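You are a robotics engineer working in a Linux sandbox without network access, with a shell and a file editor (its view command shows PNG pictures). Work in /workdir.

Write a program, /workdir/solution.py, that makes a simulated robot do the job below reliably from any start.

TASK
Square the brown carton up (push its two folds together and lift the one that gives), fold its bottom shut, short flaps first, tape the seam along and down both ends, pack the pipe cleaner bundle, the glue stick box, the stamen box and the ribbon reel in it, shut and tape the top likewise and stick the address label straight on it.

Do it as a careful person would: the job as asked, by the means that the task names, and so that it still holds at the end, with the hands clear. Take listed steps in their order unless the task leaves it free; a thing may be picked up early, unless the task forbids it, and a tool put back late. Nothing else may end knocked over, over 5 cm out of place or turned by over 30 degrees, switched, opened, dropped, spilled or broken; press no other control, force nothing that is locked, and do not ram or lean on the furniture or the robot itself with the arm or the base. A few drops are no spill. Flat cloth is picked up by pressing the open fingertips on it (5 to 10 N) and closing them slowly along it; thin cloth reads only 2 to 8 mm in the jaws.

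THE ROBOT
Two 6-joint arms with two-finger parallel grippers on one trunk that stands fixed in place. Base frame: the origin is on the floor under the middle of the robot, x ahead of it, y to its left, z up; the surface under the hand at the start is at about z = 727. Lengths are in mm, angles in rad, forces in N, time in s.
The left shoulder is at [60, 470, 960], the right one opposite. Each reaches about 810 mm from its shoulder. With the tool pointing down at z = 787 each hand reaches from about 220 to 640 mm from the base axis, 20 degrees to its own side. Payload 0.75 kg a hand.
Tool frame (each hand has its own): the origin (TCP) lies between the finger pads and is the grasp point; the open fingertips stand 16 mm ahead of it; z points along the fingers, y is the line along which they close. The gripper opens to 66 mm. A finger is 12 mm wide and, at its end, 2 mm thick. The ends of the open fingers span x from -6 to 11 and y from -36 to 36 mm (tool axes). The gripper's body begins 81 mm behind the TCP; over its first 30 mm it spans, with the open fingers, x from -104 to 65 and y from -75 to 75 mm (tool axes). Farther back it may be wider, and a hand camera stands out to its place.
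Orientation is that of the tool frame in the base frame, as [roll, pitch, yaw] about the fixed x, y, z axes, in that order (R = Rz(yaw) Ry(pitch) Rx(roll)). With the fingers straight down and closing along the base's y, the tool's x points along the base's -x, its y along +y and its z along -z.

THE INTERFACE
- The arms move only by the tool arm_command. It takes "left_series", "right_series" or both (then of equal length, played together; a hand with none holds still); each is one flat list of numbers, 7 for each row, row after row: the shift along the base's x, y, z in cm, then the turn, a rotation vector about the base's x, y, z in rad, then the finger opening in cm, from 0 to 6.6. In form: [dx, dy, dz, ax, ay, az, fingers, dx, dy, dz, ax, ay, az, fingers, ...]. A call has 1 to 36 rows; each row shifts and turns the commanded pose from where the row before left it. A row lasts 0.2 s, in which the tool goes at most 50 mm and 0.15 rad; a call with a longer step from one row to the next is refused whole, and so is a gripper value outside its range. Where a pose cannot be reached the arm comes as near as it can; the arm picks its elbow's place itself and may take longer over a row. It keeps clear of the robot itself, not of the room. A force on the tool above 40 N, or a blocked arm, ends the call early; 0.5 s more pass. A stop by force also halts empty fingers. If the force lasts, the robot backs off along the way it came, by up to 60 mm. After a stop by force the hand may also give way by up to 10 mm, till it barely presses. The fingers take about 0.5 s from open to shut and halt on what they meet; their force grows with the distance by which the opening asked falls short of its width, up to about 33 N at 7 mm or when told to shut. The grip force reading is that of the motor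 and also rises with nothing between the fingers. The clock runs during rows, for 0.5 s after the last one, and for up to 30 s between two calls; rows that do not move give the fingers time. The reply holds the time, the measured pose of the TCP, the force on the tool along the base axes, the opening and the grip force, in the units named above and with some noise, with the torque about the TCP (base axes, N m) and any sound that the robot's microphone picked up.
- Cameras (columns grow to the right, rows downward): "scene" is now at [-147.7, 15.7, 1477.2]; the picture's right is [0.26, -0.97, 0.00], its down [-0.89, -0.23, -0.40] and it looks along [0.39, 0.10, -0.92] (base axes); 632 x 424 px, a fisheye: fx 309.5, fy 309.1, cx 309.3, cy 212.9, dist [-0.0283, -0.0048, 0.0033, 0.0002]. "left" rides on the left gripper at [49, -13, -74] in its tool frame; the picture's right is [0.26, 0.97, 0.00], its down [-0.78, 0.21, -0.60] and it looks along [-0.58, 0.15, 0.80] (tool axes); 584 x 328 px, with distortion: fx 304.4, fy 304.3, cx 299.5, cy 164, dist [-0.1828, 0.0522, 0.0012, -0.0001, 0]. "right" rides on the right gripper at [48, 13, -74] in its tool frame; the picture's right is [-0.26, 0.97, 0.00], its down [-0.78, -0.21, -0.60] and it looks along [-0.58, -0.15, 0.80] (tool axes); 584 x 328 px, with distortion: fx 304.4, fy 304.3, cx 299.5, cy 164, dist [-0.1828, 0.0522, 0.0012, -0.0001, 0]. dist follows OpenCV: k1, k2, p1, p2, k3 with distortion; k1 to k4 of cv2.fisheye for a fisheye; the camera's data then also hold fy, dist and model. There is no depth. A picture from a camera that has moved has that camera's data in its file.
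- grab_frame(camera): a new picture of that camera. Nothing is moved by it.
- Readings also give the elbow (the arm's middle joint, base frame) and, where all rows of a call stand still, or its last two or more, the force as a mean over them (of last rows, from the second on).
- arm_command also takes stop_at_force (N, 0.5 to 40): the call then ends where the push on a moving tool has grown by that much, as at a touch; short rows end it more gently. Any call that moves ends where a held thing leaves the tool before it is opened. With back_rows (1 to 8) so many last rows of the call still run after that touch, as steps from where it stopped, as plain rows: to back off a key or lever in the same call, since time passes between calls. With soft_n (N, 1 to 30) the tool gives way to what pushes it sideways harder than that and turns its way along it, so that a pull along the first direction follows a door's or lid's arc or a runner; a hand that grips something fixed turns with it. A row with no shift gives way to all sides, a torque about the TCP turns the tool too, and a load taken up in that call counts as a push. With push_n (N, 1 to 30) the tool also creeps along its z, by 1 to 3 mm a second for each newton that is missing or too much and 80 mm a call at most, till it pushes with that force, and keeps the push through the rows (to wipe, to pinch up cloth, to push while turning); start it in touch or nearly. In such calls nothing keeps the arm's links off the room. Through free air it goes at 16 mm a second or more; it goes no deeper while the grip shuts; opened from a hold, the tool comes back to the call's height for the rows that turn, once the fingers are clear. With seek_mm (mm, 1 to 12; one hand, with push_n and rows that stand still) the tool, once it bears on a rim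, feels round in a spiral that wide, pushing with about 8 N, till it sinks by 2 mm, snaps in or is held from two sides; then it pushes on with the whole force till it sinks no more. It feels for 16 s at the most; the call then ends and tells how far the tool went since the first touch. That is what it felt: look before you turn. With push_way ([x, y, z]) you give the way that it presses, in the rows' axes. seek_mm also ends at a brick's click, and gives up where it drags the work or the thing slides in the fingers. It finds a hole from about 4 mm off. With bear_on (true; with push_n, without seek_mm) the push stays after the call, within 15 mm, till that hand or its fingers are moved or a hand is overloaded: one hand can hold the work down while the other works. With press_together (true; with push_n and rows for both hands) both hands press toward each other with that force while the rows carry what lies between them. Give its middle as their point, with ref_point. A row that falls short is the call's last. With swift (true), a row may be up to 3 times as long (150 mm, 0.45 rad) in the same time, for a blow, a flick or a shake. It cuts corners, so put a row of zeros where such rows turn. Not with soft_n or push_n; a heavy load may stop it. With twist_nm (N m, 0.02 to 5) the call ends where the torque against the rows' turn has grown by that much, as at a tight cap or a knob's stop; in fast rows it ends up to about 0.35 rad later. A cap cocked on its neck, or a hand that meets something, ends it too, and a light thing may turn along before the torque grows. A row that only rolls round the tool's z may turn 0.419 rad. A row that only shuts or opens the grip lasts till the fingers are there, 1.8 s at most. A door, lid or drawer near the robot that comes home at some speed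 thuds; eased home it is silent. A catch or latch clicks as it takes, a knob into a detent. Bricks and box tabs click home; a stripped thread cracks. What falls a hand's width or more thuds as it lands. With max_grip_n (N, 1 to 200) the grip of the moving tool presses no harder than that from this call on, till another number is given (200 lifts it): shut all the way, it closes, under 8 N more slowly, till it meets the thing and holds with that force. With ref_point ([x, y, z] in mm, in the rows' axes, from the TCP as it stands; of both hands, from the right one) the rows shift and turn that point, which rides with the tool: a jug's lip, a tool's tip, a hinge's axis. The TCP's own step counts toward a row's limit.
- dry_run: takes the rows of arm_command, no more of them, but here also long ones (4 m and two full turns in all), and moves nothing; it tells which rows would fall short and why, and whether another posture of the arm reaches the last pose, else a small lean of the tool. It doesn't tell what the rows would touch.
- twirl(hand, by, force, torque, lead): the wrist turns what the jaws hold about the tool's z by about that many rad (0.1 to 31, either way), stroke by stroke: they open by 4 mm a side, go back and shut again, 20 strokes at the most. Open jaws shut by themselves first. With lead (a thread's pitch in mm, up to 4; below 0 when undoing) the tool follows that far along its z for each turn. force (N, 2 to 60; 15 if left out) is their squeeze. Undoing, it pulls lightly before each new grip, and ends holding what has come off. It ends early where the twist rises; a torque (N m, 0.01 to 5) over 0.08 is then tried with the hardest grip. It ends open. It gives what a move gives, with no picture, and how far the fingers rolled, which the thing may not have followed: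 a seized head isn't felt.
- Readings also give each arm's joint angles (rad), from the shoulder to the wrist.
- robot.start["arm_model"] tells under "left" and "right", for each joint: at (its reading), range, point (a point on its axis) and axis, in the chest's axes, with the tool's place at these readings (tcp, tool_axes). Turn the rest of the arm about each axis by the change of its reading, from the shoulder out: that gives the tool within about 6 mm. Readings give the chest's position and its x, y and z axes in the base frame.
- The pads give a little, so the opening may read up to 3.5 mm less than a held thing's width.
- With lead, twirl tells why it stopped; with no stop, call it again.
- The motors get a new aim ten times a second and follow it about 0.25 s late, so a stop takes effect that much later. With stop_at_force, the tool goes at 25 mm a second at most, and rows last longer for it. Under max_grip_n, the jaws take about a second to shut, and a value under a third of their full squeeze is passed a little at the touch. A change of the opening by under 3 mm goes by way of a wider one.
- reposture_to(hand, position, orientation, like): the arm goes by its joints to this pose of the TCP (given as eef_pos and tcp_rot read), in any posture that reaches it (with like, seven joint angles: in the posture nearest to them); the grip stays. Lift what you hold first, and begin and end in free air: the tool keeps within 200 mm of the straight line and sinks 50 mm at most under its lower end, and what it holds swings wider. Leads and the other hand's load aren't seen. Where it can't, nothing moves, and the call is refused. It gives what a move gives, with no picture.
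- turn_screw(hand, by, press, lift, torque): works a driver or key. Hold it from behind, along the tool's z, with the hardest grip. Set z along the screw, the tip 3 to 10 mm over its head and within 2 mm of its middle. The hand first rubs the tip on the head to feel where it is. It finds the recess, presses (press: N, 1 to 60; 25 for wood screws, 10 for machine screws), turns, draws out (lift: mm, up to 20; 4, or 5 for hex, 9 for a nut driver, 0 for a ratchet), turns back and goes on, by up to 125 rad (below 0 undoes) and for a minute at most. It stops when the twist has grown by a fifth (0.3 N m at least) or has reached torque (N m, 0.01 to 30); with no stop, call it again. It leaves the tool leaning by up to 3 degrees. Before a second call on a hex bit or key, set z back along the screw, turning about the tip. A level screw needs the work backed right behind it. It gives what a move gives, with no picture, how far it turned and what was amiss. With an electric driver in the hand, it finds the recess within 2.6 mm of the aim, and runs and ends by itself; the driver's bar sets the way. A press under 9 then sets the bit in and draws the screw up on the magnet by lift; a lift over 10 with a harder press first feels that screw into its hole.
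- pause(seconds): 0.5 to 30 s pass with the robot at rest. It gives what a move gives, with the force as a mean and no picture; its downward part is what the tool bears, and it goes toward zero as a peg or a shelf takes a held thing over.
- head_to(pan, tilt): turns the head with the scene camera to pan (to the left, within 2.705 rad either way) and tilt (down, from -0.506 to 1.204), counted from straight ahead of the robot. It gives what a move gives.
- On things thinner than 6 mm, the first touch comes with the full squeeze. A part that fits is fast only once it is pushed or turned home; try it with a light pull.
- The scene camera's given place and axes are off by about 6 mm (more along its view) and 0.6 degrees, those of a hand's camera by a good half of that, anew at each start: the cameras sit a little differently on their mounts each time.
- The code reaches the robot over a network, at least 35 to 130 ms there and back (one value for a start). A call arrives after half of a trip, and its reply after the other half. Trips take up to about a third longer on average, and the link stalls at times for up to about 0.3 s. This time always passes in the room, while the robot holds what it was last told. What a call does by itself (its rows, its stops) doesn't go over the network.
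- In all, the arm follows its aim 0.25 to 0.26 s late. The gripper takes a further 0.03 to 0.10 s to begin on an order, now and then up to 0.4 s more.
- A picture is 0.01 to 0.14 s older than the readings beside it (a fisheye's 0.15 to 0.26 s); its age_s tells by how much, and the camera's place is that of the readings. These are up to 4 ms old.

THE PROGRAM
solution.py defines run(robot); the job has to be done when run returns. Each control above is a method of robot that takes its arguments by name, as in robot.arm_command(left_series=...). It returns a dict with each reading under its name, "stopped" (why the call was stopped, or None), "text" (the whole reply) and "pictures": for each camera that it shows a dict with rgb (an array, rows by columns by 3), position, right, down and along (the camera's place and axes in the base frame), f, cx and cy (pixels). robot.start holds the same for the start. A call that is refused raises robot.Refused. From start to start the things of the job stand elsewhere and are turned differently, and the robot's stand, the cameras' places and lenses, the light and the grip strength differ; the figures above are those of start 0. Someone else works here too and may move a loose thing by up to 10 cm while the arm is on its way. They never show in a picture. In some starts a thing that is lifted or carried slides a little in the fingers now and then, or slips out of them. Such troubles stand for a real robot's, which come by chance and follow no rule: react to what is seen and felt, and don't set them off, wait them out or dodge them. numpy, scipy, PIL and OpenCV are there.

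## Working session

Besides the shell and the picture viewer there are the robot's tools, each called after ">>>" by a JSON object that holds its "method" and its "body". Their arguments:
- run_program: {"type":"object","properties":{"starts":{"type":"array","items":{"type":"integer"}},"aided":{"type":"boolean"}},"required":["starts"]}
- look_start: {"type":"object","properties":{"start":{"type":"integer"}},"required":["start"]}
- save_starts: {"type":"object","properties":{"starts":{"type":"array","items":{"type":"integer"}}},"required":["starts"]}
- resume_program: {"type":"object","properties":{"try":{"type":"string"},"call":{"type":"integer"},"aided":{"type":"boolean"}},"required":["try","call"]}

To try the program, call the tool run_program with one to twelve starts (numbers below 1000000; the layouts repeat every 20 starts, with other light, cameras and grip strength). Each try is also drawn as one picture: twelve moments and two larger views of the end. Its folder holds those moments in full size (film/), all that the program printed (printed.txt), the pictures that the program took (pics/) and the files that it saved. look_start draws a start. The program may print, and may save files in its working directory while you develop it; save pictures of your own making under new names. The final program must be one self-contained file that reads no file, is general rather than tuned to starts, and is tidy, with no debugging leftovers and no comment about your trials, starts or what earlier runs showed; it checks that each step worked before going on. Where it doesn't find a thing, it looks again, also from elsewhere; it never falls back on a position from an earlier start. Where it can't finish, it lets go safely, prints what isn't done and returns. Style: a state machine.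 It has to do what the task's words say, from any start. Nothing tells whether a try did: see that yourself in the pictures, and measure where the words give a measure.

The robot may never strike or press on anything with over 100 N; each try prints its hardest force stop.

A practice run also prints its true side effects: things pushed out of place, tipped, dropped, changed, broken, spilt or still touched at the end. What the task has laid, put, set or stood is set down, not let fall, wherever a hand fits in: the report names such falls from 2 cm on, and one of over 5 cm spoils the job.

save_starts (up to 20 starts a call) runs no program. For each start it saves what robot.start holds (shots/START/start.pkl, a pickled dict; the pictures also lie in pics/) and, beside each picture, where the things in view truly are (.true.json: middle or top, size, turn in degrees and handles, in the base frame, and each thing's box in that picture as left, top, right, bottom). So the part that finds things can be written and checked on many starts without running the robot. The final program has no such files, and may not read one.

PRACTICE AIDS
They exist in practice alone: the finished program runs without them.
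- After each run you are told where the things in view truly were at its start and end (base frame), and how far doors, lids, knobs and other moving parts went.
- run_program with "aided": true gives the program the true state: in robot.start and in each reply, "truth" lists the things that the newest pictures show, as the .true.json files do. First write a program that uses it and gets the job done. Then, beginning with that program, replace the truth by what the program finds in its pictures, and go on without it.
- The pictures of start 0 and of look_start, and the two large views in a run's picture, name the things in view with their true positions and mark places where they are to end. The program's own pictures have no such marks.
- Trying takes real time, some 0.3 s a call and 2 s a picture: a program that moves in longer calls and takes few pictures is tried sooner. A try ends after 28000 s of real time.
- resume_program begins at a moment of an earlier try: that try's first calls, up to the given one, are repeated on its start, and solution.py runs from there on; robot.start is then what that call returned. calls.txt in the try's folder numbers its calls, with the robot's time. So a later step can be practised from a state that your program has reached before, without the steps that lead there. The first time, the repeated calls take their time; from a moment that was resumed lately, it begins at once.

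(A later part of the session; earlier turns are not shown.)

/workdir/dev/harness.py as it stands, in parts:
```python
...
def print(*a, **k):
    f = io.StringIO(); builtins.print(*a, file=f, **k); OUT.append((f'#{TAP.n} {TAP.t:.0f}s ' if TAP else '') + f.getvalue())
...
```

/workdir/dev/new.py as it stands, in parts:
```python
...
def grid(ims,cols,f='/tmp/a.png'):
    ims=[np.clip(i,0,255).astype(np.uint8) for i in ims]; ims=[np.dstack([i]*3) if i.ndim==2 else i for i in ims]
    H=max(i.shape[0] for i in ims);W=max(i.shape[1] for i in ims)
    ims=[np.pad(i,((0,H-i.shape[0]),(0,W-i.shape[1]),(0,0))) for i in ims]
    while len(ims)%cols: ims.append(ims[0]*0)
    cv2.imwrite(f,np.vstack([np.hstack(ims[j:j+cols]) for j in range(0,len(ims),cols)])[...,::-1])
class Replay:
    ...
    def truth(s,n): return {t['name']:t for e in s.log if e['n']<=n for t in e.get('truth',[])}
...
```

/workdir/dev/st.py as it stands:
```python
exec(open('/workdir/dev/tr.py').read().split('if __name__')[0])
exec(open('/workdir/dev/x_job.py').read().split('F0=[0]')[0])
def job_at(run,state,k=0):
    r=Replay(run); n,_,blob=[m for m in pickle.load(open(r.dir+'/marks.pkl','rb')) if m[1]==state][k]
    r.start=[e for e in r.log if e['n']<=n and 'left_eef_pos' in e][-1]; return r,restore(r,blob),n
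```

>>> {"method": "run_program", "body": {"starts": [0,2,4,5,8,12,13,16], "aided": true}}

```text
start 0: the program ran to its end; ended at 1212 s after 312 calls; force stops 0; side effects: none; picture: runs/070_start0/film.png
truly, at the start (base frame, mm): pipe cleaner bundle middle [330.0, -2.0, 737.0], turned 11.0 degrees; brown carton inside top [340.0, -203.0, 805.0], turned -123.0 degrees; glue stick box middle [234.0, 61.0, 734.0], turned 0.0 degrees; stamen box middle [258.0, 133.0, 739.0], turned -83.0 degrees; ribbon reel middle [342.0, 101.0, 737.0], turned -41.0 degrees; address label middle [465.0, 23.0, 800.0], turned -96.0 degrees; brown carton left wall middle [394.0, -201.0, 735.0], turned to 2.0 degrees (shut 90.0, open 0.0); brown carton left top flap middle [465.0, -247.0, 735.0], turned to 0.0 degrees (shut 90.0, open 0.0); brown carton left bottom flap middle [322.0, -156.0, 735.0], turned to 0.0 degrees (shut 90.0, open 0.0); brown carton front top flap middle [452.0, -275.0, 729.0], turned to 0.0 degrees (shut 90.0, open 0.0); brown carton front bottom flap middle [303.0, -179.0, 729.0], turned to 0.0 degrees (shut 90.0, open 0.0); brown carton back wall middle [297.0, -353.0, 738.0], turned to 178.0 degrees (shut 90.0, open 0.0); brown carton back top flap middle [372.0, -401.0, 738.0], turned to 0.0 degrees (shut 90.0, open 0.0); brown carton back bottom flap middle [222.0, -305.0, 738.0], turned to 0.0 degrees (shut 90.0, open 0.0); label feeder middle [503.0, 19.0, 762.0], turned -96.0 degrees; carton leaflet middle [689.0, -287.0, 858.0], turned -92.0 degrees
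truly, at the end (base frame, mm): brown carton middle [299.0, -261.0, 853.0], turned -43.0 degrees; pipe cleaner bundle middle [330.0, -2.0, 737.0], turned 11.0 degrees; brown carton inside top [351.0, -205.0, 898.0], turned -43.0 degrees; glue stick box middle [234.0, 61.0, 734.0], turned 0.0 degrees; stamen box middle [258.0, 133.0, 739.0], turned -83.0 degrees; ribbon reel middle [342.0, 101.0, 737.0], turned -41.0 degrees; address label middle [465.0, 23.0, 800.0], turned -96.0 degrees; brown carton front bottom flap middle [319.0, -240.0, 929.0], turned to 49.2 degrees (shut 90.0, open 0.0); brown carton right bottom flap middle [405.0, -253.0, 901.0], turned to 88.7 degrees (shut 90.0, open 0.0); blue tape gun middle [435.0, -672.0, 774.0], turned 92.0 degrees; hamper tray middle [316.0, 340.0, 740.0], turned -90.0 degrees; brown carton front top flap middle [300.0, -261.0, 765.0], turned to 1.1 degrees (shut 90.0, open 0.0); brown carton left bottom flap middle [302.0, -162.0, 901.0], turned to 88.7 degrees (shut 90.0, open 0.0); brown carton back bottom flap middle [389.0, -174.0, 930.0], turned to 48.1 degrees (shut 90.0, open 0.0); brown carton right top flap middle [432.0, -280.0, 769.0], turned to 0.0 degrees (shut 90.0, open 0.0); brown carton left wall middle [276.0, -134.0, 853.0], turned to 87.4 degrees (shut 90.0, open 0.0)
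truly, parts that move: brown carton left wall turns from 90 (shut) to 0 (open) degrees: 2 at the start, 2 to 135 on the way, 87.4 at the end; brown carton left top flap turns from 90 (shut) to 0 (open) degrees: 0 at the start, 0 to 0 on the way, 0 at the end; brown carton left bottom flap turns from 90 (shut) to 0 (open) degrees: 0 at the start, 0 to 130 on the way, 88.7 at the end; brown carton front top flap turns from 90 (shut) to 0 (open) degrees: 0 at the start, 0 to 1.1 on the way, 1.1 at the end; brown carton front bottom flap turns from 90 (shut) to 0 (open) degrees: 0 at the start, -0.2 to 90.3 on the way, 49.2 at the end; brown carton back wall turns from 90 (shut) to 0 (open) degrees: 178 at the start, 45 to 178 on the way, 92.6 at the end; brown carton back top flap turns from 90 (shut) to 0 (open) degrees: 0 at the start, -0.3 to 3 on the way, -0.3 at the end; brown carton back bottom flap turns from 90 (shut) to 0 (open) degrees: 0 at the start, -0.9 to 89.1 on the way, 48.1 at the end

start 2: the program ran to its end; ended at 784 s after 307 calls; force stops 0; side effects: none; picture: runs/070_start2/film.png
truly, at the start (base frame, mm): brown carton middle [412.0, -217.0, 729.0], turned -116.0 degrees; pipe cleaner bundle middle [299.0, -30.0, 737.0], turned -2.0 degrees; brown carton inside top [372.0, -197.0, 805.0], turned -116.0 degrees; glue stick box middle [226.0, 39.0, 734.0], turned 4.0 degrees; stamen box middle [236.0, -129.0, 741.0], turned 90.0 degrees; ribbon reel middle [265.0, 121.0, 737.0], turned -143.0 degrees; address label middle [478.0, 71.0, 800.0], turned -79.0 degrees; brown carton back wall middle [346.0, -352.0, 738.0], turned to 178.0 degrees (shut 90.0, open 0.0); brown carton left wall middle [425.0, -190.0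, 735.0], turned to 2.0 degrees (shut 90.0, open 0.0); brown carton front top flap middle [492.0, -256.0, 729.0], turned to 0.0 degrees (shut 90.0, open 0.0); brown carton back top flap middle [426.0, -391.0, 738.0], turned to 0.0 degrees (shut 90.0, open 0.0); brown carton left top flap middle [501.0, -227.0, 735.0], turned to 0.0 degrees (shut 90.0, open 0.0); brown carton front bottom flap middle [332.0, -178.0, 729.0], turned to 0.0 degrees (shut 90.0, open 0.0); brown carton left bottom flap middle [349.0, -153.0, 735.0], turned to 0.0 degrees (shut 90.0, open 0.0); brown carton back bottom flap middle [266.0, -312.0, 738.0], turned to 0.0 degrees (shut 90.0, open 0.0); label feeder middle [516.0, 78.0, 762.0], turned -79.0 degrees
truly, at the end (base frame, mm): brown carton middle [308.0, -254.0, 853.0], turned -46.0 degrees; pipe cleaner bundle middle [415.0, 115.0, 737.0], turned 43.0 degrees; brown carton inside top [363.0, -200.0, 898.0], turned -46.0 degrees; glue stick box middle [216.0, 45.0, 734.0], turned 9.0 degrees; stamen box middle [296.0, -515.0, 739.0], turned 0.0 degrees; ribbon reel middle [265.0, 121.0, 737.0], turned -143.0 degrees; address label middle [478.0, 71.0, 800.0], turned -79.0 degrees; brown carton front bottom flap middle [328.0, -234.0, 930.0], turned to 48.2 degrees (shut 90.0, open 0.0); blue tape gun middle [449.0, -628.0, 774.0], turned 87.0 degrees; brown carton right bottom flap middle [411.0, -249.0, 902.0], turned to 86.8 degrees (shut 90.0, open 0.0); hamper tray middle [316.0, 340.0, 740.0], turned -90.0 degrees; brown carton front top flap middle [308.0, -254.0, 765.0], turned to 0.5 degrees (shut 90.0, open 0.0); brown carton left bottom flap middle [315.0, -151.0, 902.0], turned to 86.8 degrees (shut 90.0, open 0.0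); brown carton back bottom flap middle [398.0, -166.0, 930.0], turned to 47.9 degrees (shut 90.0, open 0.0); brown carton right top flap middle [438.0, -277.0, 769.0], turned to 0.0 degrees (shut 90.0, open 0.0)
truly, parts that move: brown carton back wall turns from 90 (shut) to 0 (open) degrees: 178 at the start, 45 to 178 on the way, 90.1 at the end; brown carton left wall turns from 90 (shut) to 0 (open) degrees: 2 at the start, 2 to 135 on the way, 89.9 at the end; brown carton front top flap turns from 90 (shut) to 0 (open) degrees: 0 at the start, 0 to 1 on the way, 0.5 at the end; brown carton back top flap turns from 90 (shut) to 0 (open) degrees: 0 at the start, 0 to 3 on the way, 1 at the end; brown carton left top flap turns from 90 (shut) to 0 (open) degrees: 0 at the start, 0 to 0 on the way, 0 at the end; brown carton front bottom flap turns from 90 (shut) to 0 (open) degrees: 0 at the start, -1.5 to 90.3 on the way, 48.2 at the end; brown carton left bottom flap turns from 90 (shut) to 0 (open) degrees: 0 at the start, 0 to 130.2 on the way, 86.8 at the end; brown carton back bottom flap turns from 90 (shut) to 0 (open) degrees: 0 at the start, -4.2 to 89.5 on the way, 47.9 at the end

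start 4: the program ran to its end; ended at 1334 s after 420 calls; force stops 1, the hardest at 40 N; side effects: post gun on the floor; picture: runs/070_start4/film.png
truly, at the start (base frame, mm): brown carton middle [430.0, -104.0, 729.0], turned -73.0 degrees; pipe cleaner bundle middle [432.0, 141.0, 737.0], turned 11.0 degrees; brown carton inside top [387.0, -117.0, 805.0], turned -73.0 degrees; glue stick box middle [475.0, 232.0, 734.0], turned 160.0 degrees; stamen box middle [318.0, 282.0, 739.0], turned 150.0 degrees; ribbon reel middle [311.0, 202.0, 737.0], turned 91.0 degrees; address label middle [590.0, 221.0, 800.0], turned -87.0 degrees; brown carton left bottom flap middle [339.0, -100.0, 735.0], turned to 0.0 degrees (shut 90.0, open 0.0); brown carton front bottom flap middle [345.0, -130.0, 729.0], turned to 0.0 degrees (shut 90.0, open 0.0); brown carton left wall middle [421.0, -75.0, 735.0], turned to 2.0 degrees (shut 90.0, open 0.0); brown carton back bottom flap middle [389.0, -273.0, 738.0], turned to 0.0 degrees (shut 90.0, open 0.0); label feeder middle [628.0, 223.0, 762.0], turned -87.0 degrees; brown carton left top flap middle [502.0, -50.0, 735.0], turned to 0.0 degrees (shut 90.0, open 0.0); brown carton back wall middle [474.0, -247.0, 738.0], turned to 178.0 degrees (shut 90.0, open 0.0); brown carton front top flap middle [514.0, -77.0, 729.0], turned to 0.0 degrees (shut 90.0, open 0.0); hamper tray middle [416.0, 490.0, 740.0], turned -90.0 degrees
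truly, at the end (base frame, mm): brown carton middle [283.0, -211.0, 853.0], turned -48.0 degrees; pipe cleaner bundle middle [432.0, 141.0, 737.0], turned 11.0 degrees; glue stick box middle [475.0, 232.0, 734.0], turned 160.0 degrees; stamen box middle [318.0, 282.0, 739.0], turned 150.0 degrees; ribbon reel middle [311.0, 202.0, 737.0], turned 91.0 degrees; address label middle [590.0, 221.0, 800.0], turned -87.0 degrees; brown carton front bottom flap middle [304.0, -192.0, 929.0], turned to 49.0 degrees (shut 90.0, open 0.0); brown carton right bottom flap middle [389.0, -213.0, 901.0], turned to 88.7 degrees (shut 90.0, open 0.0); hamper tray middle [416.0, 490.0, 740.0], turned -90.0 degrees; brown carton right wall middle [413.0, -242.0, 853.0], turned to 87.4 degrees (shut 90.0, open 0.0)
truly, parts that move: brown carton left bottom flap turns from 90 (shut) to 0 (open) degrees: 0 at the start, 0 to 129.5 on the way, 88.7 at the end; brown carton front bottom flap turns from 90 (shut) to 0 (open) degrees: 0 at the start, -0.1 to 90.3 on the way, 49 at the end; brown carton left wall turns from 90 (shut) to 0 (open) degrees: 2 at the start, 2 to 135 on the way, 87.4 at the end; brown carton back bottom flap turns from 90 (shut) to 0 (open) degrees: 0 at the start, -2.6 to 90.3 on the way, 48.7 at the end; brown carton left top flap turns from 90 (shut) to 0 (open) degrees: 0 at the start, 0 to 0 on the way, 0 at the end; brown carton back wall turns from 90 (shut) to 0 (open) degrees: 178 at the start, 45 to 178 on the way, 92.6 at the end; brown carton front top flap turns from 90 (shut) to 0 (open) degrees: 0 at the start, 0 to 1.1 on the way, 0.1 at the end; brown carton back top flap turns from 90 (shut) to 0 (open) degrees: 0 at the start, 0 to 3.3 on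 the way, 0.8 at the end

start 5: the program ran to its end; ended at 789 s after 280 calls; force stops 0; side effects: none; picture: runs/070_start5/film.png
truly, at the start (base frame, mm): pipe cleaner bundle middle [311.0, -17.0, 737.0], turned 3.0 degrees; brown carton inside top [433.0, -229.0, 805.0], turned -96.0 degrees; glue stick box middle [344.0, 49.0, 734.0], turned 3.0 degrees; stamen box middle [272.0, 124.0, 739.0], turned 80.0 degrees; ribbon reel middle [424.0, 126.0, 737.0], turned 148.0 degrees; address label middle [553.0, 54.0, 800.0], turned -88.0 degrees; brown carton left bottom flap middle [396.0, -195.0, 735.0], turned to 0.0 degrees (shut 90.0, open 0.0); brown carton front bottom flap middle [389.0, -224.0, 729.0], turned to 0.0 degrees (shut 90.0, open 0.0); brown carton left wall middle [480.0, -204.0, 735.0], turned to 2.0 degrees (shut 90.0, open 0.0); brown carton back bottom flap middle [372.0, -373.0, 738.0], turned to 0.0 degrees (shut 90.0, open 0.0); brown carton back wall middle [461.0, -383.0, 738.0], turned to 178.0 degrees (shut 90.0, open 0.0); brown carton left top flap middle [565.0, -213.0, 735.0], turned to 0.0 degrees (shut 90.0, open 0.0); brown carton front top flap middle [565.0, -243.0, 729.0], turned to 0.0 degrees (shut 90.0, open 0.0); brown carton back top flap middle [549.0, -392.0, 738.0], turned to 0.0 degrees (shut 90.0, open 0.0); label feeder middle [591.0, 55.0, 762.0], turned -88.0 degrees; hamper tray middle [366.0, 340.0, 740.0], turned -90.0 degrees
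truly, at the end (base frame, mm): brown carton middle [301.0, -257.0, 853.0], turned -44.0 degrees; pipe cleaner bundle middle [311.0, -17.0, 737.0], turned 3.0 degrees; glue stick box middle [344.0, 49.0, 734.0], turned 3.0 degrees; stamen box middle [272.0, 124.0, 739.0], turned 80.0 degrees; ribbon reel middle [424.0, 126.0, 737.0], turned 148.0 degrees; address label middle [553.0, 54.0, 800.0], turned -88.0 degrees; blue tape gun middle [234.0, -463.0, 756.0], turned -85.0 degrees; brown carton front bottom flap middle [321.0, -236.0, 929.0], turned to 49.2 degrees (shut 90.0, open 0.0); brown carton right bottom flap middle [406.0, -249.0, 901.0], turned to 88.3 degrees (shut 90.0, open 0.0); hamper tray middle [366.0, 340.0, 740.0], turned -90.0 degrees; brown carton front top flap middle [301.0, -256.0, 765.0], turned to 0.6 degrees (shut 90.0, open 0.0); brown carton left bottom flap middle [305.0, -156.0, 901.0], turned to 88.3 degrees (shut 90.0, open 0.0); brown carton back bottom flap middle [390.0, -169.0, 929.0], turned to 48.4 degrees (shut 90.0, open 0.0); brown carton right top flap middle [433.0, -276.0, 769.0], turned to -0.0 degrees (shut 90.0, open 0.0); brown carton left wall middle [278.0, -129.0, 853.0], turned to 88.2 degrees (shut 90.0, open 0.0)
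truly, parts that move: brown carton left bottom flap turns from 90 (shut) to 0 (open) degrees: 0 at the start, 0 to 129.6 on the way, 88.3 at the end; brown carton front bottom flap turns from 90 (shut) to 0 (open) degrees: 0 at the start, -1.5 to 90.3 on the way, 49.2 at the end; brown carton left wall turns from 90 (shut) to 0 (open) degrees: 2 at the start, 2 to 135 on the way, 88.2 at the end; brown carton back bottom flap turns from 90 (shut) to 0 (open) degrees: 0 at the start, -3.5 to 89.8 on the way, 48.4 at the end; brown carton back wall turns from 90 (shut) to 0 (open) degrees: 178 at the start, 45 to 178 on the way, 91.8 at the end; brown carton left top flap turns from 90 (shut) to 0 (open) degrees: 0 at the start, 0 to 0 on the way, 0 at the end; brown carton front top flap turns from 90 (shut) to 0 (open) degrees: 0 at the start, 0 to 0.9 on the way, 0.6 at the end; brown carton back top flap turns from 90 (shut) to 0 (open) degrees: 0 at the start, 0 to 3.9 on the way, 1.2 at the end

start 8: the program ran to its end; ended at 976 s after 368 calls; force stops 0; side effects: none; picture: runs/070_start8/film.png
truly, at the start (base frame, mm): brown carton middle [428.0, -108.0, 729.0], turned -66.0 degrees; pipe cleaner bundle middle [423.0, 69.0, 737.0], turned -170.0 degrees; brown carton inside top [387.0, -126.0, 805.0], turned -66.0 degrees; glue stick box middle [407.0, 143.0, 734.0], turned -10.0 degrees; stamen box middle [332.0, 241.0, 739.0], turned 152.0 degrees; ribbon reel middle [498.0, 227.0, 737.0], turned -73.0 degrees; address label middle [583.0, 149.0, 800.0], turned -75.0 degrees; brown carton front bottom flap middle [347.0, -145.0, 729.0], turned to 0.0 degrees (shut 90.0, open 0.0); brown carton left bottom flap middle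 [338.0, -116.0, 735.0], turned to 0.0 degrees (shut 90.0, open 0.0); brown carton back bottom flap middle [409.0, -281.0, 738.0], turned to 0.0 degrees (shut 90.0, open 0.0); brown carton left wall middle [415.0, -81.0, 735.0], turned to 2.0 degrees (shut 90.0, open 0.0); brown carton back wall middle [490.0, -245.0, 738.0], turned to 178.0 degrees (shut 90.0, open 0.0); brown carton left top flap middle [493.0, -46.0, 735.0], turned to 0.0 degrees (shut 90.0, open 0.0); brown carton front top flap middle [509.0, -71.0, 729.0], turned to 0.0 degrees (shut 90.0, open 0.0); brown carton back top flap middle [571.0, -208.0, 738.0], turned to 0.0 degrees (shut 90.0, open 0.0); label feeder middle [619.0, 158.0, 762.0], turned -75.0 degrees
truly, at the end (base frame, mm): brown carton middle [307.0, -209.0, 853.0], turned -45.0 degrees; pipe cleaner bundle middle [423.0, 69.0, 737.0], turned -170.0 degrees; brown carton inside top [362.0, -154.0, 898.0], turned -45.0 degrees; glue stick box middle [407.0, 143.0, 734.0], turned -10.0 degrees; stamen box middle [332.0, 241.0, 739.0], turned 152.0 degrees; ribbon reel middle [498.0, 227.0, 737.0], turned -73.0 degrees; address label middle [583.0, 149.0, 800.0], turned -75.0 degrees; blue tape gun middle [444.0, -519.0, 774.0], turned 79.0 degrees; brown carton front bottom flap middle [328.0, -188.0, 929.0], turned to 48.5 degrees (shut 90.0, open 0.0); hamper tray middle [416.0, 440.0, 740.0], turned -90.0 degrees; brown carton right bottom flap middle [411.0, -203.0, 902.0], turned to 86.9 degrees (shut 90.0, open 0.0); brown carton front top flap middle [308.0, -209.0, 765.0], turned to 0.2 degrees (shut 90.0, open 0.0)
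truly, parts that move: brown carton front bottom flap turns from 90 (shut) to 0 (open) degrees: 0 at the start, 0 to 90.3 on the way, 48.5 at the end; brown carton left bottom flap turns from 90 (shut) to 0 (open) degrees: 0 at the start, 0 to 129.5 on the way, 87 at the end; brown carton back bottom flap turns from 90 (shut) to 0 (open) degrees: 0 at the start, -0.3 to 89.3 on the way, 47.5 at the end; brown carton left wall turns from 90 (shut) to 0 (open) degrees: 2 at the start, 2 to 135 on the way, 89.7 at the end; brown carton back wall turns from 90 (shut) to 0 (open) degrees: 178 at the start, 45 to 178 on the way, 90.3 at the end; brown carton left top flap turns from 90 (shut) to 0 (open) degrees: 0 at the start, 0 to 0 on the way, 0 at the end; brown carton front top flap turns from 90 (shut) to 0 (open) degrees: 0 at the start, 0 to 0.8 on the way, 0.2 at the end; brown carton back top flap turns from 90 (shut) to 0 (open) degrees: 0 at the start, 0 to 4 on the way, 0.9 at the end

start 12: the program ran to its end; ended at 687 s after 271 calls; force stops 0; side effects: none; picture: runs/070_start12/film.png
truly, at the start (base frame, mm): brown carton middle [373.0, -198.0, 729.0], turned -91.0 degrees; pipe cleaner bundle middle [393.0, -8.0, 739.0], turned -36.0 degrees; brown carton inside top [329.0, -198.0, 805.0], turned -91.0 degrees; glue stick box middle [321.0, 139.0, 734.0], turned -9.0 degrees; stamen box middle [427.0, 111.0, 739.0], turned -167.0 degrees; ribbon reel middle [577.0, 37.0, 737.0], turned 5.0 degrees; address label middle [518.0, 145.0, 800.0], turned -93.0 degrees; brown carton back top flap middle [461.0, -349.0, 738.0], turned to 0.0 degrees (shut 90.0, open 0.0); brown carton back wall middle [372.0, -348.0,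 738.0], turned to 178.0 degrees (shut 90.0, open 0.0); brown carton front top flap middle [462.0, -199.0, 729.0], turned to 0.0 degrees (shut 90.0, open 0.0); brown carton left top flap middle [459.0, -169.0, 735.0], turned to 0.0 degrees (shut 90.0, open 0.0); brown carton left wall middle [374.0, -168.0, 735.0], turned to 2.0 degrees (shut 90.0, open 0.0); brown carton back bottom flap middle [283.0, -347.0, 738.0], turned to 0.0 degrees (shut 90.0, open 0.0); blue tape gun middle [520.0, -559.0, 754.0], turned 13.0 degrees; label feeder middle [556.0, 143.0, 762.0], turned -93.0 degrees; brown carton front bottom flap middle [285.0, -197.0, 729.0], turned to 0.0 degrees (shut 90.0, open 0.0)
truly, at the end (base frame, mm): brown carton middle [292.0, -259.0, 853.0], turned -43.0 degrees; pipe cleaner bundle middle [393.0, -8.0, 739.0], turned -36.0 degrees; glue stick box middle [321.0, 139.0, 734.0], turned -9.0 degrees; stamen box middle [427.0, 111.0, 739.0], turned -167.0 degrees; ribbon reel middle [533.0, 11.0, 737.0], turned 27.0 degrees; address label middle [518.0, 145.0, 800.0], turned -93.0 degrees; brown carton front bottom flap middle [311.0, -237.0, 929.0], turned to 48.8 degrees (shut 90.0, open 0.0); blue tape gun middle [440.0, -525.0, 774.0], turned 59.0 degrees; brown carton right bottom flap middle [398.0, -250.0, 901.0], turned to 88.7 degrees (shut 90.0, open 0.0); hamper tray middle [416.0, 390.0, 740.0], turned -90.0 degrees; brown carton front top flap middle [292.0, -258.0, 765.0], turned to 0.3 degrees (shut 90.0, open 0.0); brown carton left bottom flap middle [295.0, -159.0, 901.0], turned to 88.7 degrees (shut 90.0, open 0.0); brown carton back bottom flap middle [381.0, -171.0, 929.0], turned to 48.9 degrees (shut 90.0, open 0.0); brown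 carton right top flap middle [425.0, -277.0, 769.0], turned to -0.0 degrees (shut 90.0, open 0.0); brown carton left wall middle [268.0, -132.0, 853.0], turned to 87.4 degrees (shut 90.0, open 0.0)
truly, parts that move: brown carton back top flap turns from 90 (shut) to 0 (open) degrees: 0 at the start, 0 to 3.4 on the way, 1.2 at the end; brown carton back wall turns from 90 (shut) to 0 (open) degrees: 178 at the start, 45 to 178 on the way, 92.6 at the end; brown carton front top flap turns from 90 (shut) to 0 (open) degrees: 0 at the start, 0 to 0.6 on the way, 0.3 at the end; brown carton left top flap turns from 90 (shut) to 0 (open) degrees: 0 at the start, 0 to 0 on the way, 0 at the end; brown carton left wall turns from 90 (shut) to 0 (open) degrees: 2 at the start, 2 to 135 on the way, 87.4 at the end; brown carton back bottom flap turns from 90 (shut) to 0 (open) degrees: 0 at the start, -1.2 to 90.3 on the way, 48.9 at the end; brown carton front bottom flap turns from 90 (shut) to 0 (open) degrees: 0 at the start, -0.2 to 90.3 on the way, 48.8 at the end; brown carton left bottom flap turns from 90 (shut) to 0 (open) degrees: 0 at the start, 0 to 129.9 on the way, 88.7 at the end

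start 13: the program ran to its end; ended at 1227 s after 458 calls; force stops 0; side effects: none; picture: runs/070_start13/film.png
truly, at the start (base frame, mm): pipe cleaner bundle middle [369.0, -24.0, 737.0], turned 1.0 degrees; brown carton inside top [460.0, -201.0, 805.0], turned -95.0 degrees; glue stick box middle [402.0, 51.0, 734.0], turned -4.0 degrees; stamen box middle [321.0, 143.0, 739.0], turned -81.0 degrees; ribbon reel middle [500.0, 61.0, 737.0], turned -168.0 degrees; address label middle [610.0, 63.0, 800.0], turned -116.0 degrees; brown carton back bottom flap middle [403.0, -347.0, 738.0], turned to 0.0 degrees (shut 90.0, open 0.0); brown carton back wall middle [492.0, -354.0, 738.0], turned to 178.0 degrees (shut 90.0, open 0.0); brown carton front bottom flap middle [416.0, -198.0, 729.0], turned to 0.0 degrees (shut 90.0, open 0.0); brown carton left bottom flap middle [423.0, -168.0, 735.0], turned to 0.0 degrees (shut 90.0, open 0.0); brown carton left wall middle [507.0, -175.0, 735.0], turned to 2.0 degrees (shut 90.0, open 0.0); brown carton back top flap middle [581.0, -362.0, 738.0], turned to 0.0 degrees (shut 90.0, open 0.0); hamper tray middle [416.0, 340.0, 740.0], turned -90.0 degrees; brown carton front top flap middle [593.0, -213.0, 729.0], turned to 0.0 degrees (shut 90.0, open 0.0); brown carton left top flap middle [592.0, -182.0, 735.0], turned to 0.0 degrees (shut 90.0, open 0.0); label feeder middle [645.0, 46.0, 762.0], turned -116.0 degrees
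truly, at the end (base frame, mm): brown carton middle [293.0, -251.0, 853.0], turned -45.0 degrees; pipe cleaner bundle middle [294.0, 3.0, 737.0], turned 90.0 degrees; glue stick box middle [402.0, 51.0, 734.0], turned -4.0 degrees; stamen box middle [321.0, 143.0, 739.0], turned -81.0 degrees; ribbon reel middle [500.0, 61.0, 737.0], turned -168.0 degrees; address label middle [610.0, 63.0, 800.0], turned -116.0 degrees; brown carton front bottom flap middle [313.0, -231.0, 929.0], turned to 49.1 degrees (shut 90.0, open 0.0); brown carton right bottom flap middle [399.0, -246.0, 901.0], turned to 88.7 degrees (shut 90.0, open 0.0); blue tape gun middle [472.0, -636.0, 774.0], turned 41.0 degrees; brown carton front top flap middle [293.0, -251.0, 765.0], turned to 0.9 degrees (shut 90.0, open 0.0); brown carton left bottom flap middle [299.0, -152.0, 901.0], turned to 88.7 degrees (shut 90.0, open 0.0); brown carton back bottom flap middle [385.0, -167.0, 929.0], turned to 48.9 degrees (shut 90.0, open 0.0); hamper tray middle [416.0, 340.0, 740.0], turned -90.0 degrees; brown carton right top flap middle [424.0, -274.0, 769.0], turned to 0.7 degrees (shut 90.0, open 0.0)
truly, parts that move: brown carton back bottom flap turns from 90 (shut) to 0 (open) degrees: 0 at the start, -0.9 to 90.3 on the way, 48.9 at the end; brown carton back wall turns from 90 (shut) to 0 (open) degrees: 178 at the start, 45 to 178 on the way, 92.6 at the end; brown carton front bottom flap turns from 90 (shut) to 0 (open) degrees: 0 at the start, -1.8 to 90.3 on the way, 49.1 at the end; brown carton left bottom flap turns from 90 (shut) to 0 (open) degrees: 0 at the start, 0 to 129.9 on the way, 88.7 at the end; brown carton left wall turns from 90 (shut) to 0 (open) degrees: 2 at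 the start, 2 to 135 on the way, 87.4 at the end; brown carton back top flap turns from 90 (shut) to 0 (open) degrees: 0 at the start, 0 to 3.2 on the way, 0.3 at the end; brown carton front top flap turns from 90 (shut) to 0 (open) degrees: 0 at the start, -0.2 to 1.2 on the way, 0.9 at the end; brown carton left top flap turns from 90 (shut) to 0 (open) degrees: 0 at the start, 0 to 0 on the way, 0 at the end

start 16: the program ran to its end; ended at 1221 s after 321 calls; force stops 1, the hardest at 47 N; side effects: none; picture: runs/070_start16/film.png
truly, at the start (base frame, mm): brown carton middle [433.0, -105.0, 729.0], turned -90.0 degrees; pipe cleaner bundle middle [383.0, 82.0, 737.0], turned 0.0 degrees; brown carton inside top [388.0, -105.0, 805.0], turned -90.0 degrees; glue stick box middle [363.0, 155.0, 734.0], turned -2.0 degrees; stamen box middle [376.0, 247.0, 739.0], turned -163.0 degrees; ribbon reel middle [488.0, 140.0, 737.0], turned 92.0 degrees; address label middle [556.0, 145.0, 800.0], turned -90.0 degrees; brown carton front bottom flap middle [344.0, -105.0, 729.0], turned to 0.0 degrees (shut 90.0, open 0.0); brown carton back bottom flap middle [344.0, -255.0, 738.0], turned to 0.0 degrees (shut 90.0, open 0.0); brown carton left bottom flap middle [348.0, -75.0, 735.0], turned to 0.0 degrees (shut 90.0, open 0.0); brown carton back wall middle [433.0, -255.0, 738.0], turned to 178.0 degrees (shut 90.0, open 0.0); brown carton left wall middle [433.0, -75.0, 735.0], turned to 2.0 degrees (shut 90.0, open 0.0); brown carton front top flap middle [522.0, -105.0, 729.0], turned to 0.0 degrees (shut 90.0, open 0.0); brown carton back top flap middle [522.0, -255.0, 738.0], turned to 0.0 degrees (shut 90.0, open 0.0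); brown carton left top flap middle [518.0, -75.0, 735.0], turned to 0.0 degrees (shut 90.0, open 0.0); label feeder middle [594.0, 145.0, 762.0], turned -90.0 degrees
truly, at the end (base frame, mm): brown carton middle [304.0, -205.0, 853.0], turned -45.0 degrees; pipe cleaner bundle middle [383.0, 82.0, 737.0], turned 0.0 degrees; glue stick box middle [363.0, 155.0, 734.0], turned -2.0 degrees; stamen box middle [376.0, 247.0, 739.0], turned -163.0 degrees; ribbon reel middle [488.0, 140.0, 737.0], turned 92.0 degrees; address label middle [556.0, 145.0, 800.0], turned -90.0 degrees; blue tape gun middle [451.0, -604.0, 812.0], turned -62.0 degrees; brown carton front bottom flap middle [324.0, -185.0, 930.0], turned to 48.3 degrees (shut 90.0, open 0.0); hamper tray middle [416.0, 440.0, 740.0], turned -90.0 degrees; brown carton right bottom flap middle [407.0, -200.0, 902.0], turned to 86.7 degrees (shut 90.0, open 0.0); brown carton front top flap middle [304.0, -205.0, 765.0], turned to 0.5 degrees (shut 90.0, open 0.0)
truly, parts that move: brown carton front bottom flap turns from 90 (shut) to 0 (open) degrees: 0 at the start, 0 to 90.3 on the way, 48.3 at the end; brown carton back bottom flap turns from 90 (shut) to 0 (open) degrees: 0 at the start, -10.6 to 88.3 on the way, 47.1 at the end; brown carton left bottom flap turns from 90 (shut) to 0 (open) degrees: 0 at the start, 0 to 129.7 on the way, 86.8 at the end; brown carton back wall turns from 90 (shut) to 0 (open) degrees: 178 at the start, 45 to 178 on the way, 90.1 at the end; brown carton left wall turns from 90 (shut) to 0 (open) degrees: 2 at the start, 2 to 135 on the way, 89.9 at the end; brown carton front top flap turns from 90 (shut) to 0 (open) degrees: 0 at the start, -1.3 to 1.1 on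 the way, 0.5 at the end; brown carton back top flap turns from 90 (shut) to 0 (open) degrees: 0 at the start, 0 to 4.1 on the way, -0 at the end; brown carton left top flap turns from 90 (shut) to 0 (open) degrees: 0 at the start, 0 to 0 on the way, 0 at the end
```

```bash
cd /workdir/dev; ./dr '070_*'
```

```text
-- 0
148 DROP 1 | 162 slide UD s94 -> flipped [523 -576 7] 0 | 173 flip UD s91 -> [521 -599 16] 0 | 177 OK | 187 DROP 2 | 203 check_gun: the tape gun is no longer where it was | 240 RESULT back [431 -559 91] [531 -645 5] {'tape': 1, 'check_gun': 3} | 242 fetch_gun: the tape gun is no longer where it was | 
-- 12
138 DROP 1 | 153 slide UD s75 -> flipped [642 -486 24] 0 | 164 flip UD s86 -> [663 -533 27] 0 | 168 OK | 178 DROP 2 | 189 slide on edge s9 -> back [491 -426 65] 0 | 189 check_gun: the fingers missed the tape gun's handle | 200 slide on edge s92 -> back [493 -427 64] 0 | 200 check_gun: the fingers missed the tape gun's handle | 211 slide on edge s93 -> back [493 -427 64] 0 | 211 check_gun: the fingers missed the tape gun's handle | 216 RESULT back [493 -427 64] [677 -572 13] {'tape': 1, 'check_gun': 3 | 221 slide on edge s93 -> back [495 -427 62] 0 | 221 fetch_gun: the fingers missed the tape gun's handle | 232 slide on edge s95 -> back [496 -427 61] 0 | 232 fetch_gun: the fingers missed the tape gun's handle | 243 slide on edge s96 -> back [496 -427 60] 0 | 243 fetch_gun: the fingers missed the tape gun's handle | 254 slide on edge s96 -> back [496 -427 60] 0 | 254 fetch_gun: the fingers missed the tape gun's handle | 265 slide on edge s95 -> back [498 -427 59] 0 | 265 fetch_gun: the fingers missed the tape gun's handle | 
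-- 13
159 DROP 1 | 177 slide s64 -> [618 -638 9] 0 | 181 OK | 192 DROP 2 | 207 slide UD s89 -> flipped [607 -569 9] 0 | 218 flip UD s86 -> [604 -592 18] 0 | 222 OK | 233 DROP 3 | 247 draw_in s67 -> [648 -378 95] 0 | 249 slide s67 -> [665 -383 88] 0 | 260 slide s64 -> [620 -634 8] 0 | 264 OK | 276 DROP 4 | 290 slide UD s88 -> flipped [612 -566 9] 0 | 301 flip UD s86 -> [606 -588 19] 0 | 305 OK | 316 DROP 5 | 331 slide s67 -> [572 -299 121] 0 | 331 check_gun: the fingers missed the tape gun's handle | 350 slide s68 -> [618 -635 8] 0 | 354 OK | 364 DROP 6 | 375 slide on edge s88 -> back [549 -558 48] 0 | 375 check_gun: the fingers missed the tape gun's handle | 387 slide on edge s86 -> back [551 -559 47] 0 | 387 check_gun: the fingers missed the tape gun's handle | 398 slide on edge s87 -> back [551 -558 46] 0 | 398 check_gun: the fingers missed the tape gun's handle | 403 RESULT back [551 -558 46] [618 -639 8] {'tape': 1, 'check_gun': 3} | 408 slide on edge s87 -> back [552 -559 45] 0 | 408 fetch_gun: the fingers missed the tape gun's handle | 419 slide on edge s88 -> back [554 -559 44] 0 | 419 fetch_gun: the fingers missed the tape gun's handle | 430 slide on edge s86 -> back [556 -561 42] 0 | 430 fetch_gun: the fingers missed the tape gun's handle | 441 slide on edge s9 -> back [556 -560 42] 0 | 441 fetch_gun: the fingers missed the tape gun's handle | 452 slide on edge s9 -> back [556 -561 41] 0 | 452 fetch_gun: the fingers missed the tape gun's handle | 
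-- 16
123 DROP 1 | 142 slide s72 -> [611 -536 8] 0 | 146 OK | 157 DROP 2 | 176 slide s69 -> [619 -549 8] 0 | 180 OK | 190 DROP 3 | 204 slide UD s86 -> flipped [606 -468 10] 0 | 213 TEXT stopped in row 14 (right hand): the force on the tool passed  | 213 flip UD s89 -> odd [440 -590 -53] 0 | 213 check_gun: stopped in row 14 (right hand): the force on the tool p | 217 let go: an arm fell short of a pose | 224 check_gun: the tape gun is no longer where it was | 244 check_gun: cannot find the tape gun | 249 RESULT odd [442 -593 -54] [614 -536 9] {'tape': 1, 'check_gun': 3} | 251 fetch_gun: the tape gun is no longer where it was | 271 fetch_gun: cannot find the tape gun | 303 fetch_gun: the tape gun is no longer where it was | 
-- 2
207 DROP 1 | 218 slide on edge s75 -> back [450 -516 91] 0 | 218 check_gun: the fingers missed the tape gun's handle | 230 slide on edge s76 -> back [450 -516 90] 0 | 230 check_gun: the fingers missed the tape gun's handle | 242 slide on edge s75 -> back [453 -516 88] 0 | 242 check_gun: the fingers missed the tape gun's handle | 247 RESULT back [453 -516 88] [527 -627 9] {'tape': 1, 'check_gun': 3} | 252 slide on edge s75 -> back [453 -516 89] 0 | 252 fetch_gun: the fingers missed the tape gun's handle | 264 slide on edge s75 -> back [454 -515 88] 0 | 264 fetch_gun: the fingers missed the tape gun's handle | 276 slide on edge s78 -> back [453 -515 88] 0 | 276 fetch_gun: the fingers missed the tape gun's handle | 288 slide on edge s77 -> back [456 -515 86] 0 | 288 fetch_gun: the fingers missed the tape gun's handle | 300 slide on edge s78 -> back [456 -515 86] 0 | 300 fetch_gun: the fingers missed the tape gun's handle | 
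-- 4
149 DROP 1 | 165 slide [406 -823 308] 1 -> [577 -487 12] 0 | 169 OK | 180 DROP 2 | 196 slide s69 -> [579 -481 12] 0 | 200 OK | 211 DROP 3 | 222 draw_in UD s69 -> flipped [367 -481 171] 0 | 223 TEXT stopped in row 2 (right hand): the force on the tool passed i | 223 slide UD s69 -> flipped [367 -481 171] 0 | 223 check_gun: stopped in row 2 (right hand): the force on the tool pa | 238 slide UD s79 -> flipped [562 -423 11] 0 | 249 flip UD s92 -> [540 -393 33] 0 | 260 slide s99 -> [576 -481 13] 0 | 264 OK | 274 DROP 4 | 288 slide UD s84 -> flipped [572 -417 12] 0 | 299 flip UD s88 -> [548 -387 33] 0 | 310 slide s99 -> [576 -484 12] 0 | 314 OK | 325 DROP 5 | 341 slide s85 -> [575 -483 12] 0 | 345 OK | 355 DROP 6 | 375 check_gun: cannot find the tape gun | 
-- 5
132 DROP 1 | 146 slide UD s88 -> flipped [518 -569 9] 0 | 157 flip UD s86 -> [519 -601 16] 0 | 161 OK | 172 DROP 2 | 185 slide s74 -> [196 -607 -85] 0 | 185 check_gun: the fingers missed the tape gun's handle | 198 slide s73 -> [196 -607 -85] 0 | 198 check_gun: the fingers missed the tape gun's handle | 211 slide s74 -> [196 -607 -85] 0 | 211 check_gun: the fingers missed the tape gun's handle | 216 OK | 222 slide s74 -> [196 -607 -85] 0 | 222 fetch_gun: the fingers missed the tape gun's handle | 235 slide s72 -> [196 -607 -85] 0 | 235 fetch_gun: the fingers missed the tape gun's handle | 248 slide s74 -> [196 -607 -85] 0 | 248 fetch_gun: the fingers missed the tape gun's handle | 261 slide s74 -> [196 -607 -85] 0 | 261 fetch_gun: the fingers missed the tape gun's handle | 274 slide s74 -> [196 -607 -85] 0 | 274 fetch_gun: the fingers missed the tape gun's handle | 
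-- 8
144 DROP 1 | 158 slide UD s9 -> flipped [600 -463 12] 0 | 169 flip UD s88 -> [592 -453 28] 0 | 180 slide s92 -> [606 -540 8] 0 | 184 OK | 195 DROP 2 | 209 slide UD s75 -> flipped [601 -467 11] 0 | 220 flip UD s88 -> [592 -454 28] 0 | 231 slide s92 -> [607 -533 11] 0 | 235 OK | 245 DROP 3 | 261 slide s87 -> [609 -534 10] 0 | 265 OK | 275 DROP 4 | 286 slide on edge s88 -> back [461 -408 82] 0 | 286 check_gun: the fingers missed the tape gun's handle | 297 slide on edge s87 -> back [461 -408 82] 0 | 297 check_gun: the fingers missed the tape gun's handle | 308 slide on edge s9 -> back [462 -409 82] 0 | 308 check_gun: the fingers missed the tape gun's handle | 313 RESULT back [462 -409 82] [606 -535 10] {'tape': 1, 'check_gun': 3 | 318 slide on edge s9 -> back [464 -408 80] 0 | 318 fetch_gun: the fingers missed the tape gun's handle | 329 slide on edge s87 -> back [464 -408 80] 0 | 329 fetch_gun: the fingers missed the tape gun's handle | 340 slide on edge s89 -> back [466 -409 78] 0 | 340 fetch_gun: the fingers missed the tape gun's handle | 351 slide on edge s89 -> back [464 -407 79] 0 | 351 fetch_gun: the fingers missed the tape gun's handle | 362 slide on edge s89 -> back [465 -408 78] 0 | 362 fetch_gun: the fingers missed the tape gun's handle | 
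```

```bash
cd /workdir/dev; cat > /tmp/g5.py <<'E'
exec(open('/workdir/dev/st.py').read())
for s,a,b in ((12,186,190),(2,216,219),(13,328,332),(5,182,186)):
    r=Replay(f'070_start{s}'); print(s,[(n,r.by[n].get('right_grip_width')) for n in range(a,b)])
r=Replay('070_start16')
for n in range(211,215): e=r.by[n]; print(n,e['right_eef_pos'],e['right_grip_width'],e['right_contact_force'],len(e['kw'].get('right_series',[]))//7,[r.truth(n)['blue tape gun'][k] for k in('centre','tilt')])
ims=[]
for s,fs in ((0,None),(5,None),(16,None)):
    r,job,n=job_at(f'070_start{s}','check_gun',{0:1,5:1,16:3}[s]); fr=[f for f,c in r.frames if f>n and c!='left'][:2]; print(s,fr)
    for f in fr:
        c=r.pic(job.rig,f); ims.append(cv2.resize(c.rgb[110:310,300:560],None,fx=1.2,fy=1.2) if c.fisheye else cv2.resize(c.rgb,None,fx=.55,fy=.55))
grid(ims,2)
E
python3 /tmp/g5.py; grep -E "^#(19[0-9]|20[0-3]) " ../runs/070_start0/out.txt | cut -c1-90
```

```text
12 [(186, 43.9), (187, 43.9), (188, 43.9), (189, 33.7)]
2 [(216, 43.8), (217, 43.8), (218, 33.8)]
13 [(328, 43.7), (329, 43.7), (330, 43.7), (331, 32.4)]
5 [(182, 43.8), (183, 43.8), (184, 43.8), (185, 0.0)]
211 [463.2, -485.3, 1059.0] 21.8 [-3.8, 0.2, -5.5] 36 [[480.0, -421.0, 940.0], 117]
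212 [463.4, -481.4, 1009.6] 21.8 [2.1, 0.8, 13.9] 36 [[462.0, -473.0, 875.0], 87]
213 [403.4, -531.5, 924.3] 42.1 [-0.7, 0.0, 2.5] 23 [[440.0, -590.0, 813.0], 89]
214 [403.5, -531.6, 924.5] 41.9 [-1.6, 0.6, 2.6] 4 [[440.0, -591.0, 813.0], 89]
0 [194, 197]
5 [179, 181]
16 [219, 222]
#194 503s   spot tape gun False 1
#197 520s   spot tape gun False 3
#200 553s   spot tape gun True 5 [ 71.2  48.4 -92.4] 0.53
#203 586s   spot tape gun False 1
#203 586s == check_gun -> None bbf=48 fbf=49 lbf=89 rbf=89 rw=87
#203 586s check_gun: the tape gun is no longer where it was
```

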